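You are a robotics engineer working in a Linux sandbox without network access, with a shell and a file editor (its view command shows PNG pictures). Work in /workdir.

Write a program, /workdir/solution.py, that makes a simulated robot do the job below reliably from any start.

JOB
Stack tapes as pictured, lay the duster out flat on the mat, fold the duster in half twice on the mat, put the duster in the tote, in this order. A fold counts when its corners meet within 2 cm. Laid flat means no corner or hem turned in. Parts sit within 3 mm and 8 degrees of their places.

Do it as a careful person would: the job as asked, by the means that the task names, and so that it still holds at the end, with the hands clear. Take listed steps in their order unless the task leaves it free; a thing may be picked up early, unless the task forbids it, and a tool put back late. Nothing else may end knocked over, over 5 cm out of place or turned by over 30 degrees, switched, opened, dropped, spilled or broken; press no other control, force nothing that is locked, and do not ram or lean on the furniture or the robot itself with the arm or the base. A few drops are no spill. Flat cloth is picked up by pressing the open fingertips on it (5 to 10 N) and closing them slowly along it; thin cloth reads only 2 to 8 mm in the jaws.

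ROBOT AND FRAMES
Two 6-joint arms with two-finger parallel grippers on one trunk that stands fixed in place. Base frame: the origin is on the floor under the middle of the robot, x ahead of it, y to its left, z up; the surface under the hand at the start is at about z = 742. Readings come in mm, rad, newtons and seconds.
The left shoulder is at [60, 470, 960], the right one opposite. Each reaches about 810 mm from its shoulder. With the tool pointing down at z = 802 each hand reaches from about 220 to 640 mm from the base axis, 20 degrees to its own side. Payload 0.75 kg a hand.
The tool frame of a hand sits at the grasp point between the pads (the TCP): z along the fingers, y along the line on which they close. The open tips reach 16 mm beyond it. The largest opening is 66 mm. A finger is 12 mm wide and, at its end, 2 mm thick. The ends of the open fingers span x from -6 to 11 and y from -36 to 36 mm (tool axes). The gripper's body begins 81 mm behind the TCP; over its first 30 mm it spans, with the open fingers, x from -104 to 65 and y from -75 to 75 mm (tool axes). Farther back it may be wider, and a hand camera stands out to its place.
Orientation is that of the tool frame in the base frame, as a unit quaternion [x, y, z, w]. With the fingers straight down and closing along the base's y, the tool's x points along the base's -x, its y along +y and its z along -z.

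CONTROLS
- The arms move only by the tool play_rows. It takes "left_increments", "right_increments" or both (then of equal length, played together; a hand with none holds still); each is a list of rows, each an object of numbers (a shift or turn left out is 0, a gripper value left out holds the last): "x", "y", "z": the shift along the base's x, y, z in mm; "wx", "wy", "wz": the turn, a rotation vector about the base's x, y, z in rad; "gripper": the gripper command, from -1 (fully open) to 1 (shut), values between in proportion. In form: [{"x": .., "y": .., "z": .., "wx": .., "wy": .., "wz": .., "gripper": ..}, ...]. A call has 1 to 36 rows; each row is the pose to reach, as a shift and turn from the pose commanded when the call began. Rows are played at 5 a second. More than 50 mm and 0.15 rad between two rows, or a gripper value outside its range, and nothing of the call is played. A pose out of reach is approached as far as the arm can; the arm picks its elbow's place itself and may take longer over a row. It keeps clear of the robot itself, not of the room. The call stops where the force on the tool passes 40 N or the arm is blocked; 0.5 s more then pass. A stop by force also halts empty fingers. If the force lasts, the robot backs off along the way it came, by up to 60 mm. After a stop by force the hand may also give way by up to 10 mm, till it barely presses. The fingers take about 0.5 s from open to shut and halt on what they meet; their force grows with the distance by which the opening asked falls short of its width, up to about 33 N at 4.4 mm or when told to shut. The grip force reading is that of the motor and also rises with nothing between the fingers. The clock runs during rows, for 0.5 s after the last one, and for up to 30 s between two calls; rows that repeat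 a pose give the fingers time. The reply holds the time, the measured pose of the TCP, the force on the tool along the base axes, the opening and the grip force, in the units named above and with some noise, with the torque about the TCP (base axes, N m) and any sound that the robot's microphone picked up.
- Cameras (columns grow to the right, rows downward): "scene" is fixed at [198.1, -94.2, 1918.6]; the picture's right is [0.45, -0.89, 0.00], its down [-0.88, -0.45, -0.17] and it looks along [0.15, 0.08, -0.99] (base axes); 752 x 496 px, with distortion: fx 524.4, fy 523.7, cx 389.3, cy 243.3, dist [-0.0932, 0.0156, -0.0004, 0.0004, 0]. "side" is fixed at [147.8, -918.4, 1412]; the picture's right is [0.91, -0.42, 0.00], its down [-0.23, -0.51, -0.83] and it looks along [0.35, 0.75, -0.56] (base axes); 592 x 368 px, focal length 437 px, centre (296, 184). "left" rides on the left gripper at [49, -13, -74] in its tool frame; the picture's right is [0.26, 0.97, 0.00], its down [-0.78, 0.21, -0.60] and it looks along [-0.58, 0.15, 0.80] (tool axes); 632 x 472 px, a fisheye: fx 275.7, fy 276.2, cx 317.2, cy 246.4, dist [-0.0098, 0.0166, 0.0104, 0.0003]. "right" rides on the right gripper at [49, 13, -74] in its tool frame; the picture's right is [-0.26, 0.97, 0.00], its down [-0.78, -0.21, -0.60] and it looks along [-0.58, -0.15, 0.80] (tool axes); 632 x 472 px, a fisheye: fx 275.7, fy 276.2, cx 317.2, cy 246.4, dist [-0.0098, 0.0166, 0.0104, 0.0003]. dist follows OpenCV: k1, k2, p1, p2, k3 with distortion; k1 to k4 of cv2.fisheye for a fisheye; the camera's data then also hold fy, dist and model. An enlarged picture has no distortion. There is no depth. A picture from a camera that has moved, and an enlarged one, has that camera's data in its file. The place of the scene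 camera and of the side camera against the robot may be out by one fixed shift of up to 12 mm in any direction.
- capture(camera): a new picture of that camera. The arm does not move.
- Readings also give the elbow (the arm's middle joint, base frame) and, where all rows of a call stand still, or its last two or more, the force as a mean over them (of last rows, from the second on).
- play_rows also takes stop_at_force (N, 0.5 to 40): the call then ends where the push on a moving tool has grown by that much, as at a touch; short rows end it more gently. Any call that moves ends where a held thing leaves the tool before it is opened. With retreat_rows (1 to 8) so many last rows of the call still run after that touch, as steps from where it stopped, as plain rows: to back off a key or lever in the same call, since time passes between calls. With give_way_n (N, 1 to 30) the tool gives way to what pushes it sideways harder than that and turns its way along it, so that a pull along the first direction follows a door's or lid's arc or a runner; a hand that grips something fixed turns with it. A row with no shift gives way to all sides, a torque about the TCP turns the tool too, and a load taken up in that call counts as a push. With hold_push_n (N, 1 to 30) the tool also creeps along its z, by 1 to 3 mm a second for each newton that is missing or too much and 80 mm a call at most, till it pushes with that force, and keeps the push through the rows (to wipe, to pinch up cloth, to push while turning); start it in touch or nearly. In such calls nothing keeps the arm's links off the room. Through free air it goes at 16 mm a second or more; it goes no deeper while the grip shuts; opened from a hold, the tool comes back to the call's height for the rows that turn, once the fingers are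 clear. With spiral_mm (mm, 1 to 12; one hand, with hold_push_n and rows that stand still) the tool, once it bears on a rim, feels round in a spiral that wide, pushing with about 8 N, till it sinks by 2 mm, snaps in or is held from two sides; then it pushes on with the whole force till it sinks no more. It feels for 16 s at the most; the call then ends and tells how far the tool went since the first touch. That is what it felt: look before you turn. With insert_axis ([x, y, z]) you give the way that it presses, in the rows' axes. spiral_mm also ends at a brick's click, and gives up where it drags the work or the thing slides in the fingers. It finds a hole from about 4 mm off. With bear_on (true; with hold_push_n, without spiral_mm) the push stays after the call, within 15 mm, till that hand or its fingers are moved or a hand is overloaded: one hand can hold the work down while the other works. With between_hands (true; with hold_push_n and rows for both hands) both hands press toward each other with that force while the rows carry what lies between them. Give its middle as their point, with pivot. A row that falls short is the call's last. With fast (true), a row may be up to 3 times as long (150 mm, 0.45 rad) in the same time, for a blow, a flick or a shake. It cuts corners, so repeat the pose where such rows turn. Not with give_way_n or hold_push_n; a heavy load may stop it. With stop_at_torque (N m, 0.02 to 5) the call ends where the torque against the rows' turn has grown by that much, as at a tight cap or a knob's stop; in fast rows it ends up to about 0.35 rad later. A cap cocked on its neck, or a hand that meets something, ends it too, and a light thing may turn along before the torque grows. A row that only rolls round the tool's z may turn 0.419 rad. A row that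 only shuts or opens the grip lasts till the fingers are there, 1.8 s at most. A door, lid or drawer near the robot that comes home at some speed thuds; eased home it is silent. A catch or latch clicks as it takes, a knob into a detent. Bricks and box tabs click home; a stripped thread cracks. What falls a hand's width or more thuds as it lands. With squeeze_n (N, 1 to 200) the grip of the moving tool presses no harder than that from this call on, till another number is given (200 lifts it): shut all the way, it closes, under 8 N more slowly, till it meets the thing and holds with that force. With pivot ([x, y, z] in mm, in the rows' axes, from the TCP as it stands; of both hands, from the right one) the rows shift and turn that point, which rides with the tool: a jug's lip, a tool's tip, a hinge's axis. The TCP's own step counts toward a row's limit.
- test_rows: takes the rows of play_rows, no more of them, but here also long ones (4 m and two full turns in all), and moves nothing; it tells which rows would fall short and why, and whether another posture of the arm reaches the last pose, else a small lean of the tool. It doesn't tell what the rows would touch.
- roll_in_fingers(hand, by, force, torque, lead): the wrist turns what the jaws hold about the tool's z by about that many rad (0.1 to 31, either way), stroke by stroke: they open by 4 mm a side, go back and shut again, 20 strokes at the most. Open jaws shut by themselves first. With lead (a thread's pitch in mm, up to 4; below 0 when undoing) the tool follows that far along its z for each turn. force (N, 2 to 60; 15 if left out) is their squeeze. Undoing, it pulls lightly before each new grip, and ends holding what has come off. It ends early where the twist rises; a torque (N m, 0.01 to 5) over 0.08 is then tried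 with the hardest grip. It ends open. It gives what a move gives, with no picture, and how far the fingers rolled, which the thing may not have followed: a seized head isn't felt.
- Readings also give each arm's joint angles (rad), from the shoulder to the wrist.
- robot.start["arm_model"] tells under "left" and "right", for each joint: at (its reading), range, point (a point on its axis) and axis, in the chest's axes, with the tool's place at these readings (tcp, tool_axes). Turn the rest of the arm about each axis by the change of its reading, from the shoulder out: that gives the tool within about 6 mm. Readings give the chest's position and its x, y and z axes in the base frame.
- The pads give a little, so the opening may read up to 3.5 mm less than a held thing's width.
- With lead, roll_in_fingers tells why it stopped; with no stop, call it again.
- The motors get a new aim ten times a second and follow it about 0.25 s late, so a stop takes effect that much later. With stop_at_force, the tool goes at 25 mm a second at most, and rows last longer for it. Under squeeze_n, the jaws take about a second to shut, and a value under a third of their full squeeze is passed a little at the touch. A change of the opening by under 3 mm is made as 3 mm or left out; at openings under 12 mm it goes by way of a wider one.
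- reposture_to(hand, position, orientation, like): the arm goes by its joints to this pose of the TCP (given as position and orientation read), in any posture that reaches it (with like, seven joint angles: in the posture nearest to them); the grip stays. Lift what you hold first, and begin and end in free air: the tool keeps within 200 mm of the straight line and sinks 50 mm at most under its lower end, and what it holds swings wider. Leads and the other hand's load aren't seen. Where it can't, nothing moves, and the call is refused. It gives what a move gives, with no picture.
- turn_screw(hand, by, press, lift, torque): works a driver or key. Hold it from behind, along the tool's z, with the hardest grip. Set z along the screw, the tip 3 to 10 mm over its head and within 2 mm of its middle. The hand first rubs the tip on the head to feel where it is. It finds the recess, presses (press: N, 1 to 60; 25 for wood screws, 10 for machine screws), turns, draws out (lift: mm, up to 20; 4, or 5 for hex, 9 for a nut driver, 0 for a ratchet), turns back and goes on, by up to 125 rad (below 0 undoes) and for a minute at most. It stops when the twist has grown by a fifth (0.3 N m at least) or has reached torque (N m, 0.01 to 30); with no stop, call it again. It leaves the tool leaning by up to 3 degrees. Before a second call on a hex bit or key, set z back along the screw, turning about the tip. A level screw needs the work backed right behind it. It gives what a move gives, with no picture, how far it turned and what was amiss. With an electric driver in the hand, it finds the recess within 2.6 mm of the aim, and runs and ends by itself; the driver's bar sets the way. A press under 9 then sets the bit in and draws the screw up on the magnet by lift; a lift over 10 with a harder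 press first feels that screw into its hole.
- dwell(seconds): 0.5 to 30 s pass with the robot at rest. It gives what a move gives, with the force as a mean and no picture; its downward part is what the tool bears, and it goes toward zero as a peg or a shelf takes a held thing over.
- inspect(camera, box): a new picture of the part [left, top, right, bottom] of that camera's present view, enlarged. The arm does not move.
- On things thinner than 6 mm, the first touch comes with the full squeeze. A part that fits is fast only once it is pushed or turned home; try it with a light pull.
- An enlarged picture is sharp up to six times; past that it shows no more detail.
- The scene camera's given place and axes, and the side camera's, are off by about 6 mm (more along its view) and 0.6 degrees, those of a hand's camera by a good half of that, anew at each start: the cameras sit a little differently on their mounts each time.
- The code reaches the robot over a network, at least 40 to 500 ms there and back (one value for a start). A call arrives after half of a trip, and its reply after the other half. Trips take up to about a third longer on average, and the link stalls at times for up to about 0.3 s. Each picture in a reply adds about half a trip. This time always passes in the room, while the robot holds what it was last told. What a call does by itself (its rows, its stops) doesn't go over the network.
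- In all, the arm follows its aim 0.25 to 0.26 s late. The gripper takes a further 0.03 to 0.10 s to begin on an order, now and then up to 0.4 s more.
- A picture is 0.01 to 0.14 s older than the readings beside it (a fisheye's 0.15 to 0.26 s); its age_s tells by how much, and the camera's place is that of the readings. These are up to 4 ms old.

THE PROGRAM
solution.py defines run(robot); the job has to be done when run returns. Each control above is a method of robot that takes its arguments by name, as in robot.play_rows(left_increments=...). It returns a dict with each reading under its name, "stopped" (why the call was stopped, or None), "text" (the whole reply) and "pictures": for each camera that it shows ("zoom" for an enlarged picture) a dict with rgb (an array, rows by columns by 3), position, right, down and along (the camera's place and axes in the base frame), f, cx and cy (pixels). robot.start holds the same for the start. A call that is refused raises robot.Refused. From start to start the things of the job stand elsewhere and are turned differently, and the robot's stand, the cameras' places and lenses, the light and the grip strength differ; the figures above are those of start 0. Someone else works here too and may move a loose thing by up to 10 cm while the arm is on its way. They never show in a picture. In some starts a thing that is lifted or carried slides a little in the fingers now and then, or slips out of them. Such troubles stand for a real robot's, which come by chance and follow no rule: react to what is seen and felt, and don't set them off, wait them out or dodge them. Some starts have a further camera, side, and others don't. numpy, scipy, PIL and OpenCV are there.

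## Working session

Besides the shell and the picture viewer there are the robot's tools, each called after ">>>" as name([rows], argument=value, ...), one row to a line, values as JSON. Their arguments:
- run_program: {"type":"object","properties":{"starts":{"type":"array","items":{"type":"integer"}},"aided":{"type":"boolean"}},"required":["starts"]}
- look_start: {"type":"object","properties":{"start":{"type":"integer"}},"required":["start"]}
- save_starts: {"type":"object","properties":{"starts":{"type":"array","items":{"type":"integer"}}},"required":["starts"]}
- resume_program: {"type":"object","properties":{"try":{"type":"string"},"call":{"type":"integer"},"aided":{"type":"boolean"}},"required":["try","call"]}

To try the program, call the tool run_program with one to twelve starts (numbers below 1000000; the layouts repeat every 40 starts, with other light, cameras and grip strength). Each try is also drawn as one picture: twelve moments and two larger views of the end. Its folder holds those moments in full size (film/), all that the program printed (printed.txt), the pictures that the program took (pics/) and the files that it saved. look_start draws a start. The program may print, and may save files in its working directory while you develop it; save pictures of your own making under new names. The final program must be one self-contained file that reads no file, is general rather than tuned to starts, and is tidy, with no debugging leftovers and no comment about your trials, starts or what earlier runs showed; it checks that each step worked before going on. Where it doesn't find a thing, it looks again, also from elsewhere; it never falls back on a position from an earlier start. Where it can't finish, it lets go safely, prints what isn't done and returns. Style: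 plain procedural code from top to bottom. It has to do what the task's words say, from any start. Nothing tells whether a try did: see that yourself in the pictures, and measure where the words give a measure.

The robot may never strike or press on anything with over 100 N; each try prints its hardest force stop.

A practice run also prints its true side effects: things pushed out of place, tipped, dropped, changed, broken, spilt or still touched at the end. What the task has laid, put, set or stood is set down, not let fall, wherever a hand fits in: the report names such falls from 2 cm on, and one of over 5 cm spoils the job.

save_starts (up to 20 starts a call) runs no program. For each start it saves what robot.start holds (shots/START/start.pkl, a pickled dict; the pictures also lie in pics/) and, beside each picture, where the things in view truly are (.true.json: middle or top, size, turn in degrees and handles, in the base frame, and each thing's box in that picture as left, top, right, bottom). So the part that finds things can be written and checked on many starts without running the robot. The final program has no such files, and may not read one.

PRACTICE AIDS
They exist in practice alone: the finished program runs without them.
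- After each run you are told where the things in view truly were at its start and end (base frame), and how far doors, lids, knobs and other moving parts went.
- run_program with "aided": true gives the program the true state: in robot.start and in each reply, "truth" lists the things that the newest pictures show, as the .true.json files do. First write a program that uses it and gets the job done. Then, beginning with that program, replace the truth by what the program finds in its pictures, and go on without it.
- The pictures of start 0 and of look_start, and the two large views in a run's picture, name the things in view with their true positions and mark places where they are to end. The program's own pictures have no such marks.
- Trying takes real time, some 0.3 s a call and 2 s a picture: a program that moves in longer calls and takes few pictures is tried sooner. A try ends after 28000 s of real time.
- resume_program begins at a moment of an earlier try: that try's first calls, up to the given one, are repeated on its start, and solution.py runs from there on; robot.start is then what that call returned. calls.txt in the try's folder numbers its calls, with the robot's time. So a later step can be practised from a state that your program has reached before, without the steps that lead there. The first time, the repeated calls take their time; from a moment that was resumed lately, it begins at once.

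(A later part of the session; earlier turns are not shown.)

>>> run_program(starts=[200,201,203,204,206,209,210,212,213,216,217,219], aided=true)

```text
start 200: the program ran to its end; ended at 1434 s after 818 calls; force stops 0; side effects: none; picture: runs/107_start200/film.png
truly, at the start (base frame, mm): black tape roll middle [372.0, 129.0, 749.0], turned 34.0 degrees; red tape roll middle [277.0, 145.0, 749.0], turned 92.0 degrees; green tape roll middle [330.0, 399.0, 749.0], turned 91.0 degrees; yellow tape roll middle [356.0, 279.0, 749.0], turned -162.0 degrees; duster middle [538.0, 201.0, 758.0], its own corners [[592.0, 240.0, 741.0], [631.0, 175.0, 754.0], [463.0, 193.0, 741.0], [465.0, 296.0, 741.0]], 26% lying open; mat top [418.0, -118.0, 742.0], turned -90.0 degrees; tote top [463.0, -453.0, 744.0], turned -90.0 degrees
truly, at the end (base frame, mm): black tape roll middle [303.0, -452.0, 753.0], turned -50.0 degrees; red tape roll middle [304.0, -453.0, 772.0], turned 51.0 degrees; green tape roll middle [303.0, -452.0, 791.0], turned -31.0 degrees; yellow tape roll middle [302.0, -453.0, 810.0], turned 98.0 degrees; duster middle [455.0, -454.0, 750.0], its own corners [[389.0, -539.0, 745.0], [406.0, -507.0, 748.0], [403.0, -542.0, 752.0], [395.0, -531.0, 758.0]], 25% lying open; mat top [418.0, -118.0, 742.0], turned -90.0 degrees; tote top [463.0, -453.0, 744.0], turned -90.0 degrees; tote middle [418.0, -453.0, 782.0], turned -90.0 degrees; wire hank middle [295.0, -931.0, 753.0], turned 90.0 degrees
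Done: the tapes are stacked and the folded duster is in the tote.

start 201: the program ran to its end; ended at 1650 s after 945 calls; force stops 0; side effects: none; picture: runs/107_start201/film.png
truly, at the start (base frame, mm): black tape roll middle [525.0, 412.0, 749.0], turned 58.0 degrees; red tape roll middle [343.0, 210.0, 749.0], turned 155.0 degrees; green tape roll middle [319.0, 369.0, 749.0], turned -18.0 degrees; yellow tape roll middle [419.0, 346.0, 749.0], turned -157.0 degrees; duster middle [616.0, 268.0, 756.0], its own corners [[679.0, 279.0, 741.0], [691.0, 197.0, 753.0], [553.0, 296.0, 741.0], [586.0, 368.0, 741.0]], 26% lying open; mat top [468.0, -68.0, 742.0], turned -90.0 degrees; tote top [513.0, -403.0, 744.0], turned -90.0 degrees
truly, at the end (base frame, mm): black tape roll middle [353.0, -403.0, 753.0], turned -39.0 degrees; red tape roll middle [352.0, -404.0, 772.0], turned 91.0 degrees; green tape roll middle [353.0, -404.0, 791.0], turned -101.0 degrees; yellow tape roll middle [353.0, -403.0, 810.0], turned 118.0 degrees; duster middle [509.0, 46.0, 746.0], its own corners [[575.0, -172.0, 759.0], [409.0, 70.0, 756.0], [529.0, 262.0, 751.0], [349.0, 26.0, 751.0]], 56% lying open; mat top [468.0, -68.0, 742.0], turned -90.0 degrees; tote top [513.0, -403.0, 744.0], turned -90.0 degrees; tote middle [468.0, -403.0, 782.0], turned -90.0 degrees; wire hank middle [345.0, -881.0, 753.0], turned 90.0 degrees; wire hank middle [433.0, -924.0, 753.0], turned 90.0 degrees
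The fold's corners were not seen to meet.
The duster was not seen to lie folded in the tote.
Stopped: the duster could not be laid flat
Not done: lay the duster flat; fold the duster twice; put the duster in the tote

start 203: the program ran to its end; ended at 687 s after 386 calls; force stops 0; side effects: none; picture: runs/107_start203/film.png
truly, at the start (base frame, mm): black tape roll middle [424.0, 278.0, 749.0], turned 124.0 degrees; red tape roll middle [339.0, 471.0, 749.0], turned -166.0 degrees; green tape roll middle [475.0, 504.0, 749.0], turned 110.0 degrees; yellow tape roll middle [316.0, 306.0, 749.0], turned 169.0 degrees; duster middle [578.0, 340.0, 758.0], its own corners [[629.0, 381.0, 741.0], [667.0, 300.0, 755.0], [513.0, 340.0, 741.0], [504.0, 439.0, 741.0]], 25% lying open; mat top [468.0, 32.0, 742.0], turned -90.0 degrees; tote top [513.0, -303.0, 744.0], turned -90.0 degrees; tote middle [468.0, -303.0, 782.0], turned -90.0 degrees
truly, at the end (base frame, mm): black tape roll middle [353.0, -303.0, 753.0], turned 62.0 degrees; red tape roll middle [351.0, -303.0, 772.0], turned 106.0 degrees; green tape roll middle [353.0, -302.0, 791.0], turned 17.0 degrees; yellow tape roll middle [352.0, -303.0, 810.0], turned 112.0 degrees; duster middle [509.0, -298.0, 751.0], its own corners [[588.0, -373.0, 746.0], [578.0, -368.0, 747.0], [577.0, -371.0, 749.0], [581.0, -374.0, 757.0]], 23% lying open; mat top [468.0, 32.0, 742.0], turned -90.0 degrees; tote top [513.0, -303.0, 744.0], turned -90.0 degrees; wire hank middle [345.0, -781.0, 753.0], turned 90.0 degrees; wire hank middle [433.0, -824.0, 753.0], turned 90.0 degrees; wire hank middle [331.0, -868.0, 753.0], turned 90.0 degrees; tote middle [468.0, -303.0, 782.0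], turned -90.0 degrees; wire hank middle [438.0, -923.0, 753.0], turned 90.0 degrees
Done: the tapes are stacked and the folded duster is in the tote.

start 204: the program ran to its end; ended at 1057 s after 578 calls; force stops 0; side effects: none; picture: runs/107_start204/film.png
truly, at the start (base frame, mm): black tape roll middle [325.0, 465.0, 749.0], turned 93.0 degrees; red tape roll middle [407.0, 250.0, 749.0], turned -122.0 degrees; green tape roll middle [400.0, 371.0, 749.0], turned 99.0 degrees; yellow tape roll middle [307.0, 199.0, 751.0], turned -35.0 degrees; duster middle [594.0, 307.0, 758.0], its own corners [[643.0, 342.0, 741.0], [678.0, 278.0, 762.0], [496.0, 234.0, 741.0], [503.0, 389.0, 741.0]], 26% lying open; mat top [468.0, -18.0, 742.0], turned -90.0 degrees; tote top [513.0, -353.0, 744.0], turned -90.0 degrees; tote middle [468.0, -353.0, 782.0], turned -90.0 degrees
truly, at the end (base frame, mm): black tape roll middle [353.0, -353.0, 753.0], turned 9.0 degrees; red tape roll middle [353.0, -352.0, 772.0], turned 174.0 degrees; green tape roll middle [353.0, -354.0, 791.0], turned 18.0 degrees; yellow tape roll middle [353.0, -353.0, 810.0], turned -84.0 degrees; duster middle [505.0, -363.0, 749.0], its own corners [[428.0, -432.0, 749.0], [429.0, -438.0, 754.0], [426.0, -428.0, 745.0], [433.0, -430.0, 745.0]], 26% lying open; mat top [468.0, -18.0, 742.0], turned -90.0 degrees; tote top [513.0, -353.0, 744.0], turned -90.0 degrees; wire hank middle [345.0, -831.0, 753.0], turned 90.0 degrees; tote middle [468.0, -353.0, 782.0], turned -90.0 degrees; wire hank middle [433.0, -874.0, 753.0], turned 90.0 degrees; wire hank middle [332.0, -918.0, 753.0], turned 90.0 degrees
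Done: the tapes are stacked and the folded duster is in the tote.

start 206: the program ran to its end; ended at 1604 s after 1002 calls; force stops 0; side effects: none; picture: runs/107_start206/film.png
truly, at the start (base frame, mm): black tape roll middle [409.0, 356.0, 749.0], turned 82.0 degrees; red tape roll middle [339.0, 245.0, 751.0], turned 151.0 degrees; green tape roll middle [347.0, 522.0, 749.0], turned -6.0 degrees; yellow tape roll middle [300.0, 395.0, 749.0], turned 81.0 degrees; duster middle [617.0, 348.0, 757.0], its own corners [[662.0, 391.0, 741.0], [704.0, 312.0, 755.0], [519.0, 322.0, 741.0], [591.0, 463.0, 741.0]], 26% lying open; mat top [468.0, 32.0, 742.0], turned -90.0 degrees; tote top [513.0, -303.0, 744.0], turned -90.0 degrees; tote middle [468.0, -303.0, 782.0], turned -90.0 degrees
truly, at the end (base frame, mm): black tape roll middle [356.0, -297.0, 753.0], turned 15.0 degrees; red tape roll middle [356.0, -297.0, 772.0], turned 101.0 degrees; green tape roll middle [357.0, -296.0, 791.0], turned -104.0 degrees; yellow tape roll middle [357.0, -297.0, 810.0], turned 12.0 degrees; duster middle [517.0, -300.0, 751.0], its own corners [[590.0, -380.0, 747.0], [578.0, -371.0, 758.0], [582.0, -374.0, 745.0], [578.0, -381.0, 746.0]], 24% lying open; mat top [468.0, 32.0, 742.0], turned -90.0 degrees; tote top [518.0, -298.0, 744.0], turned -90.0 degrees; wire hank middle [345.0, -781.0, 753.0], turned 90.0 degrees; wire hank middle [331.0, -868.0, 753.0], turned 90.0 degrees; tote middle [473.0, -298.0, 782.0], turned -90.0 degrees; wire hank middle [438.0, -923.0, 753.0], turned 90.0 degrees; wire hank middle [336.0, -960.0, 753.0], turned 90.0 degrees
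The fold's corners were not seen to meet.
The fold's corners were not seen to meet.
Done: the tapes are stacked and the folded duster is in the tote.

start 209: the program ran to its end; ended at 654 s after 403 calls; force stops 0; side effects: none; picture: runs/107_start209/film.png
truly, at the start (base frame, mm): black tape roll middle [408.0, 308.0, 749.0], turned 62.0 degrees; red tape roll middle [290.0, 178.0, 749.0], turned -19.0 degrees; green tape roll middle [427.0, 151.0, 750.0], turned -67.0 degrees; yellow tape roll middle [416.0, 431.0, 749.0], turned -74.0 degrees; duster middle [558.0, 332.0, 758.0], its own corners [[614.0, 348.0, 741.0], [622.0, 265.0, 758.0], [460.0, 333.0, 741.0], [478.0, 420.0, 741.0]], 26% lying open; mat top [468.0, -68.0, 742.0], turned -90.0 degrees; tote top [513.0, -403.0, 744.0], turned -90.0 degrees; tote middle [468.0, -403.0, 782.0], turned -90.0 degrees
truly, at the end (base frame, mm): black tape roll middle [351.0, -402.0, 753.0], turned -21.0 degrees; red tape roll middle [351.0, -403.0, 772.0], turned -37.0 degrees; green tape roll middle [351.0, -403.0, 791.0], turned -108.0 degrees; yellow tape roll middle [353.0, -403.0, 810.0], turned -175.0 degrees; duster middle [514.0, -401.0, 749.0], its own corners [[447.0, -475.0, 745.0], [452.0, -476.0, 746.0], [439.0, -486.0, 745.0], [444.0, -481.0, 753.0]], 27% lying open; mat top [468.0, -68.0, 742.0], turned -90.0 degrees; tote top [513.0, -403.0, 744.0], turned -90.0 degrees; tote middle [468.0, -403.0, 782.0], turned -90.0 degrees; wire hank middle [345.0, -881.0, 753.0], turned 90.0 degrees; wire hank middle [433.0, -924.0, 753.0], turned 90.0 degrees
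Done: the tapes are stacked and the folded duster is in the tote.

start 210: the program ran to its end; ended at 1374 s after 740 calls; force stops 0; side effects: none; picture: runs/107_start210/film.png
truly, at the start (base frame, mm): black tape roll middle [398.0, 278.0, 749.0], turned 87.0 degrees; red tape roll middle [309.0, 293.0, 749.0], turned -79.0 degrees; green tape roll middle [431.0, 434.0, 749.0], turned -51.0 degrees; yellow tape roll middle [304.0, 426.0, 749.0], turned 30.0 degrees; duster middle [642.0, 344.0, 761.0], its own corners [[677.0, 403.0, 741.0], [728.0, 325.0, 747.0], [552.0, 318.0, 741.0], [603.0, 365.0, 741.0]], 20% lying open; mat top [468.0, -18.0, 742.0], turned -90.0 degrees; tote top [513.0, -353.0, 744.0], turned -90.0 degrees
truly, at the end (base frame, mm): black tape roll middle [353.0, -353.0, 753.0], turned 20.0 degrees; red tape roll middle [352.0, -354.0, 772.0], turned -140.0 degrees; green tape roll middle [353.0, -353.0, 791.0], turned -141.0 degrees; yellow tape roll middle [353.0, -354.0, 810.0], turned -53.0 degrees; duster middle [506.0, -358.0, 752.0], its own corners [[438.0, -427.0, 748.0], [436.0, -431.0, 748.0], [426.0, -415.0, 756.0], [441.0, -434.0, 751.0]], 23% lying open; mat top [468.0, -18.0, 742.0], turned -90.0 degrees; tote top [513.0, -353.0, 744.0], turned -90.0 degrees; wire hank middle [345.0, -831.0, 753.0], turned 90.0 degrees; tote middle [468.0, -353.0, 782.0], turned -90.0 degrees; wire hank middle [433.0, -874.0, 753.0], turned 90.0 degrees; wire hank middle [331.0, -918.0, 753.0], turned 90.0 degrees
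The fold's corners were not seen to meet.
Done: the tapes are stacked and the folded duster is in the tote.

start 212: the program ran to its end; ended at 919 s after 585 calls; force stops 0; side effects: none; picture: runs/107_start212/film.png
truly, at the start (base frame, mm): black tape roll middle [418.0, 158.0, 749.0], turned -95.0 degrees; red tape roll middle [323.0, 193.0, 749.0], turned -99.0 degrees; green tape roll middle [319.0, 372.0, 749.0], turned 30.0 degrees; yellow tape roll middle [323.0, 277.0, 749.0], turned 84.0 degrees; duster middle [598.0, 289.0, 758.0], its own corners [[658.0, 317.0, 741.0], [683.0, 238.0, 753.0], [511.0, 287.0, 744.0], [510.0, 387.0, 741.0]], 28% lying open; mat top [468.0, -68.0, 742.0], turned -90.0 degrees; tote top [513.0, -403.0, 744.0], turned -90.0 degrees
truly, at the end (base frame, mm): black tape roll middle [353.0, -402.0, 753.0], turned -152.0 degrees; red tape roll middle [351.0, -403.0, 772.0], turned -154.0 degrees; green tape roll middle [352.0, -403.0, 791.0], turned -56.0 degrees; yellow tape roll middle [351.0, -403.0, 810.0], turned 15.0 degrees; duster middle [509.0, -402.0, 750.0], its own corners [[437.0, -481.0, 749.0], [437.0, -479.0, 748.0], [439.0, -483.0, 745.0], [438.0, -466.0, 752.0]], 25% lying open; mat top [468.0, -68.0, 742.0], turned -90.0 degrees; tote top [513.0, -403.0, 744.0], turned -90.0 degrees; tote middle [468.0, -403.0, 782.0], turned -90.0 degrees; wire hank middle [345.0, -881.0, 753.0], turned 90.0 degrees; wire hank middle [433.0, -924.0, 753.0], turned 90.0 degrees
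The fold's corners were not seen to meet.
Done: the tapes are stacked and the folded duster is in the tote.

start 213: the program ran to its end; ended at 1025 s after 648 calls; force stops 0; side effects: none; picture: runs/107_start213/film.png
truly, at the start (base frame, mm): black tape roll middle [412.0, 227.0, 749.0], turned 94.0 degrees; red tape roll middle [323.0, 175.0, 749.0], turned 94.0 degrees; green tape roll middle [410.0, 355.0, 749.0], turned -157.0 degrees; yellow tape roll middle [320.0, 317.0, 749.0], turned 99.0 degrees; duster middle [587.0, 236.0, 759.0], its own corners [[645.0, 264.0, 741.0], [662.0, 181.0, 755.0], [499.0, 238.0, 741.0], [567.0, 354.0, 741.0]], 27% lying open; mat top [468.0, -68.0, 742.0], turned -90.0 degrees; tote top [513.0, -403.0, 744.0], turned -90.0 degrees; tote middle [468.0, -403.0, 782.0], turned -90.0 degrees
truly, at the end (base frame, mm): black tape roll middle [352.0, -403.0, 753.0], turned 23.0 degrees; red tape roll middle [351.0, -402.0, 772.0], turned 38.0 degrees; green tape roll middle [353.0, -404.0, 791.0], turned 117.0 degrees; yellow tape roll middle [352.0, -404.0, 810.0], turned 33.0 degrees; duster middle [513.0, -409.0, 749.0], its own corners [[440.0, -478.0, 747.0], [440.0, -479.0, 745.0], [440.0, -485.0, 754.0], [442.0, -499.0, 745.0]], 26% lying open; mat top [468.0, -68.0, 742.0], turned -90.0 degrees; tote top [513.0, -403.0, 744.0], turned -90.0 degrees; tote middle [468.0, -403.0, 782.0], turned -90.0 degrees; wire hank middle [345.0, -881.0, 753.0], turned 90.0 degrees; wire hank middle [433.0, -924.0, 753.0], turned 90.0 degrees
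The fold's corners were not seen to meet.
Done: the tapes are stacked and the folded duster is in the tote.

start 216: the program ran to its end; ended at 962 s after 628 calls; force stops 0; side effects: none; picture: runs/107_start216/film.png
truly, at the start (base frame, mm): black tape roll middle [412.0, 270.0, 749.0], turned 73.0 degrees; red tape roll middle [355.0, 135.0, 751.0], turned 67.0 degrees; green tape roll middle [305.0, 404.0, 749.0], turned 165.0 degrees; yellow tape roll middle [301.0, 302.0, 749.0], turned -164.0 degrees; duster middle [575.0, 221.0, 757.0], its own corners [[631.0, 254.0, 741.0], [664.0, 177.0, 757.0], [483.0, 217.0, 741.0], [483.0, 300.0, 741.0]], 27% lying open; mat top [468.0, -68.0, 742.0], turned -90.0 degrees; tote top [513.0, -403.0, 744.0], turned -90.0 degrees; tote middle [468.0, -403.0, 782.0], turned -90.0 degrees
truly, at the end (base frame, mm): black tape roll middle [354.0, -403.0, 753.0], turned -3.0 degrees; red tape roll middle [354.0, -403.0, 772.0], turned 11.0 degrees; green tape roll middle [354.0, -403.0, 791.0], turned 96.0 degrees; yellow tape roll middle [354.0, -403.0, 810.0], turned 117.0 degrees; duster middle [512.0, -407.0, 753.0], its own corners [[463.0, -467.0, 745.0], [449.0, -475.0, 747.0], [462.0, -498.0, 745.0], [453.0, -487.0, 751.0]], 23% lying open; mat top [468.0, -68.0, 742.0], turned -90.0 degrees; tote top [514.0, -403.0, 744.0], turned -90.0 degrees; tote middle [469.0, -403.0, 782.0], turned -90.0 degrees; wire hank middle [345.0, -881.0, 753.0], turned 90.0 degrees; wire hank middle [433.0, -924.0, 753.0], turned 90.0 degrees
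The fold's corners were not seen to meet.
Done: the tapes are stacked and the folded duster is in the tote.

start 217: the program ran to its end; ended at 1714 s after 786 calls; force stops 0; side effects: none; picture: runs/107_start217/film.png
truly, at the start (base frame, mm): black tape roll middle [471.0, 353.0, 749.0], turned 94.0 degrees; red tape roll middle [318.0, 240.0, 751.0], turned -121.0 degrees; green tape roll middle [433.0, 460.0, 749.0], turned 2.0 degrees; yellow tape roll middle [361.0, 374.0, 749.0], turned 111.0 degrees; duster middle [675.0, 379.0, 758.0], its own corners [[727.0, 413.0, 741.0], [758.0, 337.0, 754.0], [592.0, 381.0, 741.0], [600.0, 481.0, 741.0]], 25% lying open; mat top [518.0, 82.0, 742.0], turned -90.0 degrees; tote top [563.0, -253.0, 744.0], turned -90.0 degrees; tote middle [518.0, -253.0, 782.0], turned -90.0 degrees
truly, at the end (base frame, mm): black tape roll middle [402.0, -254.0, 753.0], turned 31.0 degrees; red tape roll middle [403.0, -252.0, 772.0], turned -157.0 degrees; green tape roll middle [403.0, -252.0, 791.0], turned -73.0 degrees; yellow tape roll middle [403.0, -253.0, 810.0], turned 52.0 degrees; duster middle [573.0, 112.0, 747.0], its own corners [[571.0, -92.0, 754.0], [415.0, 150.0, 756.0], [616.0, 299.0, 748.0], [513.0, 67.0, 744.0]], 59% lying open; mat top [518.0, 82.0, 742.0], turned -90.0 degrees; tote top [563.0, -253.0, 744.0], turned -90.0 degrees; wire hank middle [395.0, -731.0, 753.0], turned 90.0 degrees; wire hank middle [382.0, -818.0, 753.0], turned 90.0 degrees; wire hank middle [483.0, -774.0, 753.0], turned 90.0 degrees; wire hank middle [488.0, -873.0, 753.0], turned 90.0 degrees; wire hank middle [386.0, -910.0, 753.0], turned 90.0 degrees
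The duster was not seen to lie folded in the tote.
Stopped: the duster could not be laid flat
Not done: lay the duster flat; fold the duster twice; put the duster in the tote

start 219: the program ran to its end; ended at 1690 s after 868 calls; force stops 0; side effects: none; picture: runs/107_start219/film.png
truly, at the start (base frame, mm): black tape roll middle [304.0, 96.0, 751.0], turned -175.0 degrees; red tape roll middle [289.0, 347.0, 749.0], turned -99.0 degrees; green tape roll middle [514.0, 362.0, 749.0], turned 89.0 degrees; yellow tape roll middle [358.0, 198.0, 749.0], turned 26.0 degrees; duster middle [506.0, 184.0, 757.0], its own corners [[564.0, 219.0, 741.0], [606.0, 150.0, 761.0], [414.0, 179.0, 741.0], [472.0, 284.0, 741.0]], 28% lying open; mat top [418.0, -118.0, 742.0], turned -90.0 degrees; tote top [463.0, -453.0, 744.0], turned -90.0 degrees; tote middle [418.0, -453.0, 782.0], turned -90.0 degrees
truly, at the end (base frame, mm): black tape roll middle [302.0, -454.0, 753.0], turned 119.0 degrees; red tape roll middle [303.0, -452.0, 772.0], turned 167.0 degrees; green tape roll middle [304.0, -453.0, 791.0], turned -20.0 degrees; yellow tape roll middle [301.0, -453.0, 810.0], turned -53.0 degrees; duster middle [463.0, -450.0, 750.0], its own corners [[394.0, -534.0, 747.0], [391.0, -523.0, 752.0], [388.0, -518.0, 749.0], [397.0, -530.0, 754.0]], 25% lying open; mat top [418.0, -118.0, 742.0], turned -90.0 degrees; tote top [463.0, -453.0, 744.0], turned -90.0 degrees; tote middle [418.0, -453.0, 782.0], turned -90.0 degrees; wire hank middle [295.0, -931.0, 753.0], turned 90.0 degrees
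The duster was not seen to lie folded in the tote.
The fold's corners were not seen to meet.
Done: the tapes are stacked and the folded duster is in the tote.
```

```bash
cd /workdir; ls; wc -l src/*.py; cat mk.sh; cat full.py; cat seq.sh; cat src/dev.py
```

```text
__pycache__
an1.py
an2.py
an3.py
an4.py
an5.py
an6.py
chk.py
e2.py
exp.py
full.py
lib0.py
mk.sh
mont.py
pics
r.sh
runs
s.sh
seq.sh
shots
solution.py
src
src_046
src_061
src_067
src_080
src_084
src_094
src_102
src_104
start0
t.sh
t1.py
t2.py
t3.py
t4.py
t5.py
t6.py
t_tilt.py
tmp
v.py
v2.py
viewc.py
vis0.py
vp.py
    49 src/a_head.py
   173 src/b_geom.py
   256 src/c_arm.py
   192 src/d_calib.py
   119 src/dev.py
   389 src/e_tapes.py
   188 src/f_cloth.py
   258 src/g_grip.py
   234 src/h_spread.py
   300 src/i_fold.py
   151 src/j_job.py
  2309 total
#!/bin/bash
cd /workdir; cat src/[a-z]_*.py src/dev.py ${1:-exp.py} > solution.py; python3 -m py_compile solution.py; date
real_run = run
@guarded
def run(robot):
    DEV['limit'] = 2700
    real_run(robot)
#!/bin/bash
# seq.sh RUN : one line a start
for d in runs/$1_*; do echo -n "${d#runs/???_start}: "; grep -E "cloth open|ACTION|tail|taut|GIVE|stopped|FLAT|REP (F1|F2|END|NUD)|F. ok|PAT|RELAND|SEEN|STOW" $d/notes.txt | grep -v "the held" | sed -E -e 's/^\[([0-9]*)[^]]*\] /\1|/; s/([0-9]*)\|cloth open 0?([0-9.]*).*/\2@\1/; s/^[0-9]*\|//; s/ACTION //; s/SEEN spread ([0-9]*) below (.*)/{\1 \2}/; s/taut ([0-9]*) away (.).*/S\1\2/; s/tail /t/; s/GIVE UP.*/GU/; s/stopped: stopped in row [0-9]* \((.)[a-z ]*\): (the held|.{12}).*/<\1 \2>/; s/REP F1.*pairs ([0-9]*) ([0-9]*)/F1:\1,\2/; s/REP (F2|END|NUD).*all ([0-9]*).*/\1:\2/; s/(FLAT) \[\[.*spread /\1:/; s/(F.) ok (.).*/\1\2/; s/PAT (.).*depth [0-9.]* ([0-9]*).*/\1\2/' | tr '\n' ' '; echo; done
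# ---------------------------------------------------------------- DEV ONLY
import time, pickle, sys, traceback, os
np.set_printoptions(suppress=True, linewidth=200, precision=1)
DEV = {'t0': time.time(), 'n': 0, 'truth': {}, 'log': None}
def note(*a):
    if DEV['log'] is None: DEV['log'] = open('notes.txt', 'w')
    print('[%d %.0fs %.0fr]' % (DEV['n'], state['reading'].get('time_s', 0), time.time() - DEV['t0']), *a, file=DEV['log'], flush=True)
class Spy:
    def __init__(s, r): s.r = r; s.start = r.start; s.Refused = r.Refused
    def __getattr__(s, n):
        f = getattr(s.r, n)
        def g(**k):
            DEV['n'] += 1
            r = f(**k)
            for t in r.get('truth') or []:
                DEV['truth'][t['name'] + ('_box' if t['name'] == 'tote' and 'centre' in t else '')] = t
            if r.get('stopped'): note('stopped:', r['stopped'], r.get('left_joint angles'), r.get('right_joint angles'))
            if min(r.get(h + '_joint angles', [1] * 4)[3] for h in HANDS) < 0.55: note('low elbow', [r[h + '_joint angles'][3] for h in HANDS])
            extra = [l for l in r['text'].split('\n') if not l.startswith(('left_', 'right_', 'chest', 'time_s', 'taken', 'stopped')) and 'times; it' not in l and 'joints allow' not in l and 'stops so far' not in l]
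            if extra: note('said:', ' | '.join(extra))
            return r
        return g
def show(hand, tag=''):
    r = state['reading']; p, R = where(hand); a = aimed(hand)
    note(tag, hand, 'tip', tip(hand), 'lag', p - a[0], np.degrees(turn_between(a[1], R)), 'F', r.get(hand + '_mean force', r[hand + '_wrist_force']), 'w', grip_width(hand), 'gf', r[hand + '_grip_force'])
def true_to_world(p):
    m = DEV['truth']['mat']; p = np.array(p, float)
    return at(on_mat(*(p[:2] - m['top'][:2])), p[2])
def true_corners():
    return np.array([true_to_world(p) for p in DEV['truth']['duster']['own_corners']])
def keep(name, obj):
    pickle.dump(obj, open(name + '.pkl', 'wb'))
def keep_pic(name, pic, **k):
    q = {a: b for a, b in pic.items() if a != 'rgb'}; q['png'] = cv2.imencode('.png', pic['rgb'])[1]
    keep('%03d_%s' % (DEV['n'], name), dict(pic=q, truth=dict(DEV['truth']), mat=state.get('mat'), **k))
def keep_state(name='state'):
    st = {k: v for k, v in state.items() if k not in ('robot', 'reading', 'views', 'fingers')}
    st['views'] = {h: [{a: b for a, b in p.items() if a != 'rgb'} for p in state['views'][h]] for h in HANDS}
    st['fingers'] = {h: ({a: b for a, b in p.items() if a != 'rgb'}, e) for h, (p, e) in state['fingers'].items()}
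    keep('%03d_%s' % (DEV['n'], name), (st, DEV['truth'], DEV['n']))
def load_state(robot, path):
    st, tr, n = pickle.load(open(path, 'rb')); state['missed'] = []; state['cut'] = {}; state.update(st); state['robot'] = robot; state['reading'] = robot.start; DEV['truth'] = tr; DEV['n'] = n
def cal_report():
    note('mat', state['mat'][0], np.degrees(state['mat'][1]), 'true', DEV['truth'].get('mat', {}).get('top'), 'scene', state['scene_pose'][0] - given_pose(state['scene'])[0], np.degrees(turn_between(given_pose(state['scene'])[1], state['scene_pose'][1])))
    for h in HANDS:
        e = state['errors'][h]
        ms = [edge_misfit(p, p['edge'], hand_camera_pose(p, e)) for p in state['views'][h]]
        p, ed = state['fingers'][h]
        note(h, np.degrees(e[:9]), e[9:15], np.degrees(e[15:]), [(len(m), round(float(np.median(abs(m))), 2)) for m in ms], 'fing %.2f' % np.median(abs(edge_misfit(p, ed, mounted(camera_in_tool(p), e)))))


def guarded(f):
    def g(robot):
        try: f(Spy(robot))
        except Exception as e:
            note(traceback.format_exc()); print('EXC', repr(e), traceback.extract_tb(e.__traceback__)[-1][1:3])
    return g
def log_cloth(pic, outline):
    if 'duster' in DEV['truth']:
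        keep_pic('cloth', pic, outline=outline, corners=true_corners(), tag=DEV.get('tag'))
        note('cloth open %.2f' % openness(outline), DEV['truth']['duster']['lies_open'], np.c_[from_mat(true_corners()), true_corners()[:, 2]].round().astype(int).tolist())
    else:
        keep_pic('cloth', pic, outline=outline, tag=DEV.get('tag')); note('cloth open %.2f' % openness(outline))
    keep_state()
def log_pinch(hand, grip):
    note('pinch', hand, from_mat(grip[0]), 'off', tip(hand) - at(grip[0], MAT_Z), 'lean %.2f' % norm(tilt_of(where(hand)[1])), 'w', grip_width(hand))
def snap(hand, tag, box=(200, 70, 460, 270)):
    keep_pic('p_' + tag, dict(state['robot'].inspect(camera=hand, box=list(box))['pictures']['zoom']))
def named_corners(o):
    c = fit_box(o); m = from_mat(c) - from_mat(c).mean(0)
    return {k: c[np.argmax(m @ v)] for k, v in dict(nl=(-1, 1), nr=(-1, -1), fl=(1, 1), fr=(1, -1)).items()}
def probe(poses):
    args = {}
    for h, pose in poses.items():
        pose = as_read(h, pose); place, rot = state['aim'][h]
        args[h + '_increments'] = [dict(zip(("x", "y", "z", "wx", "wy", "wz"), np.r_[pose[0] - place, turn_between(rot, pose[1])].tolist()))]
    return state['robot'].r.test_rows(**args)['text'][:230].replace('\n', ' | ')
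def short_end(o):
    c = fit_box(o); sides = [(c[k], c[k - 1]) for k in range(4) if norm(c[k] - c[k - 1]) < 230]
    a, b = min(sides, key=lambda s: s[0][0] + s[1][0])
    return dict(left=a, right=b) if a[1] > b[1] else dict(left=b, right=a)
def variant():
    p = '/workdir/tmp/variant'; k = int(open(p).read()); open(p, 'w').write(str(k + 1)); return k
def tc(tag=''):
    if 'duster' not in DEV['truth']: return
    look('scene'); c = true_corners()
    note(tag, np.c_[from_mat(c), c[:, 2]].round().astype(int).tolist(), 'spread %.0f' % norm(c[:, None] - c[None]).max())
def zoom_corners(tag):
    c = true_corners()
    done = []
    for p in c:
        if all(norm(p - q) > 60 for q in done):
            done.append(p); keep_pic('p_' + tag, look_closely(at(p, MAT_Z), 55), corners=c)
def pairs():
    c = true_corners(); m = np.c_[from_mat(c), c[:, 2]]
    k = min(([(0, 1), (3, 2)], [(0, 3), (1, 2)]), key=lambda ps: sum(norm(c[a] - c[b]) for a, b in ps))
    note('PAIRS', [((m[a] - m[b]).round().tolist(), round(float(norm(c[a] - c[b])))) for a, b in k], c[:, 2].tolist())
def f1_report(tag):
    if 'duster' not in DEV['truth']: return
    look('scene'); c = true_corners(); m = np.c_[c[:, :2] @ fold_axes().T, c[:, 2] - 743]
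    top = DEV['top']; bot = [i for i in range(4) if i not in top]
    L2, L3 = sorted(top, key=lambda i: -m[i, 0]); L1, L4 = sorted(bot, key=lambda i: -m[i, 0]); DEV['L'] = [L1, L2, L3, L4]; DEV.pop('axes', 0)
    note('REP', tag, '2-1', (m[L2] - m[L1])[:2].round(), 'z', m[[L1, L2], 2].round(), '3-4', (m[L3] - m[L4])[:2].round(), 'z', m[[L4, L3], 2].round(), 'pairs %.0f %.0f' % (norm(m[L2] - m[L1]), norm(m[L3] - m[L4])))
def f2_report(tag):
    if 'duster' not in DEV['truth']: return
    look('scene'); c = true_corners(); m = np.c_[c[:, :2] @ fold_axes(c).T, c[:, 2] - 743][DEV['L']]
    note('REP', tag, ' '.join('(%3.0f %3.0f %2.0f)' % (*(p - m[0])[:2], p[2]) for p in m[1:]), 'z1 %.0f' % m[0, 2], 'all %.0f' % norm(m[:, None] - m[None]).max(), 'at', from_mat(c[DEV['L'][0]]).round())
def mark_top():
    if 'duster' not in DEV['truth']: return
    look('scene'); DEV['top'] = list(np.argsort(-true_corners()[:, 2])[:2])
def fold_axes(c=None):
    if c is not None and 'axes' in DEV: return DEV['axes']
    s = SIDE[open_hand()]; a = heading(s * FOLD_SKEW)
    if c is not None and from_mat(c)[:, 1].mean() < -200: a = heading(state['tote'][1] - DEV.get('sense', 1) * np.pi / 2)
    return np.array([a, s * across(a)])
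def held_report(tag):
    if 'duster' not in DEV['truth']: return
    look('scene'); c = true_corners()[DEV['L']]; h = open_hand(); way = heading(held_hem()[1]); ax = np.array([way, SIDE[h] * across(way)])
    note('REP', tag, 'from tip', [np.r_[ax @ (p - tip(h))[:2], p[2] - tip(h)[2]].round().astype(int).tolist() for p in c], 'span %.0f' % norm(tip('left') - tip('right')), [grip_width(h) for h in HANDS])
```

```bash
cd /workdir; cat src/j_job.py
```

```text
# ---------------------------------------------------------------- the job

def is_oblong(outline, length, under, over):
    """Whether the outline is an oblong of this length and half the duster's width, no side being so much under or over."""
    corners = fit_box(outline)
    excess = np.sort(sides_of(corners)) - np.repeat([DUSTER_SIDE / 2, length], 2)
    note('folded? open %.3f' % openness(outline), 'sides', sides_of(corners), 'stray %.1f' % box_misfit(outline, corners)[1], 'at', from_mat(corners).round().tolist())  # DEV
    return -under < excess.min() and excess.max() < over and box_misfit(outline, corners)[1] < under


def stacked_corners(outline, towards, hem, z):
    """The corners that lie stacked towards a bearing: the top one, then the tips that the outline shows; or None."""
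    top = top_corner(outline, towards, hem, z)
    if top is None:
        note('SEEN no top')  # DEV
        return None
    outermost, angles = outline[(outline @ heading(towards)).argmax()], angles_along(outline, 5)
    sharp = (angles < 2.2) & (angles <= np.roll(angles, 1)) & (angles <= np.roll(angles, -1)) & (norm(outline - outermost) < 42)
    return np.array([top] + [at(point, 0) for point in [outermost, *outline[sharp]]])


def corners_meet(points, below, within):
    """Whether stacked corners lie within this distance of each other, and of a corner that was seen below them, if any."""
    if points is None:
        return False
    note('SEEN spread %.0f' % norm(points[:, None] - points).max(), 'below', below is not None and norm(points - at(below, 0)).round())  # DEV
    points = points if below is None else np.vstack([points, at(below, 0)])
    return norm(points[:, None] - points).max() < within


def is_folded_once(outline, yaw, below):
    """Whether the duster lies smoothly in half, its open hem facing against yaw."""
    return (is_oblong(outline, DUSTER_SIDE, 19, 16) and openness(outline) > 0.475
            and all(corners_meet(stacked_corners(outline, yaw + SIDE[hand] * 0.75 * np.pi, "near", MAT_Z + 5), below.get(hand), MEET + 3)
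                    for hand in HANDS))


def square_up(outline, yaw, level, below=None):
    """Tells whether the four corners meet, the last crease facing against yaw; a top one that lies short is first slid out."""
    side = SIDE[open_hand()]
    margin = 2 if time_left() > FOLD_TIME else 0
    for last_look in (False, True):
        points = stacked_corners(outline, yaw + side * np.pi / 4, "far", level + 9)
        if points is None or not is_oblong(outline, DUSTER_SIDE / 2, 28, 22):
            return False
        if corners_meet(points, below, MEET - margin):
            return True
        top = points[0, :2]
        lower = [point for point in [*points[1:, :2], below] if point is not None and norm(point - top) > 5] or [top]
        short = (np.min(lower, axis=0) + np.max(lower, axis=0)) / 2 - top
        if last_look or norm(short) < 7:
            return False
        place = top - 17 * (heading(yaw) + side * across(heading(yaw)))
        hand = "left" if place[1] > 0 else "right"
        rotation = reaching(hand, at(place, level - 10), state["tote"][1] if level > MAT_Z else None)[1]
        travel = min(0.55 * norm(short), 10) * unit(short)
        note('NUDGE', travel @ np.array([heading(yaw), side * across(heading(yaw))]).T)  # DEV
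        pat({hand: (place, rotation)}, {hand: travel}, {hand: place + travel}, level + 5)
        outline = see_duster()[1]
        f2_report('NUD') if 'duster' in DEV['truth'] else 0  # DEV


def fold_twice(outline):
    """Fold the flat duster twice; tells whether its corners meet."""
    note_weave(outline)
    tc('FLAT')  # DEV
    below = fold_once(outline)
    if not below:
        return False
    yaw, outline = hem_yaw(below), see_duster()[1]
    state["stack"] = below["left"]
    f1_report('F1') if 'duster' in DEV['truth'] else 0  # DEV
    for sweep in DEV.get('sweeps', (29, 35, 41)):
        if not is_folded_once(outline, yaw, below):
            break
        below, outline = fold_again(outline, sweep) or {}, see_duster()[1]
        if below:
            state["stack"] = below[open_hand()]
            f2_report('F2') if 'duster' in DEV['truth'] else 0  # DEV
            return square_up(outline, hem_yaw(below), MAT_Z, below[open_hand()])
    return False


def stow_duster():
    """Put the folded duster in the tote; tells whether it lies in there, and whether its corners still meet."""
    see_tote()
    for _ in range(3):
        yaw = put_in_tote(see_duster()[1])
        see_tote()
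        outline = see_duster()[1]
        if abs(from_compartment(outline)).max() < TOTE_HALF[1] + 3:
            f2_report('END') if 'duster' in DEV['truth'] else 0  # DEV
            return True, yaw is not None and square_up(outline, yaw, TOTE_FLOOR_Z)
        if overhang(outline.mean(0)) > 0 or not square_up(outline, hem_yaw(near_end(outline)), MAT_Z):
            break
    return False, False


def fold_and_stow(steps):
    """Lay the duster flat, fold it and put it in the tote, starting afresh where it goes askew; steps lists what is left."""
    all_steps = list(steps)
    while time_left() > 0:
        steps[:] = all_steps
        take_from_tote()
        outline = lay_flat()
        steps.pop(0)
        if not fold_twice(outline):
            print("The fold's corners were not seen to meet.")
            note('F. ok False')  # DEV
            continue
        steps.pop(0)
        del state["stack"]
        inside, neat = stow_duster()
        note('STOW', inside, neat)  # DEV
        if inside:
            steps[:] = [] if neat else ["keep the duster's corners within 2 cm of each other in the tote"]
            if neat or time_left() < FOLD_TIME:
                return
        print("The duster was not seen to lie folded in the tote.")


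def let_go():
    """Set down what the hands hold and take them clear."""
    for hand in HANDS:
        if holds_tape(hand) and "held" in state:
            put_tape_down(hand)
            leave_tape(hand)
    holding = [hand for hand in HANDS if holds_cloth([hand])]
    if holding:
        give_up(holding)
    park()


def run(robot):
    steps = ["stack the tapes", "lay the duster flat", "fold the duster twice", "put the duster in the tote"]
    begin(robot)
    try:
        calibrate()
        for level in range(len(TAPE_ORDER)):
            stack_tape(level)
        steps.pop(0)
        fold_and_stow(steps)
    except (Unfinished, robot.Refused) as trouble:
        print("Stopped:", trouble)
        try:
            let_go()
        except robot.Refused as refusal:
            print("The hands could not be taken clear:", refusal)
    print("Not done: " + "; ".join(steps) if steps else "Done: the tapes are stacked and the folded duster is in the tote.")
```

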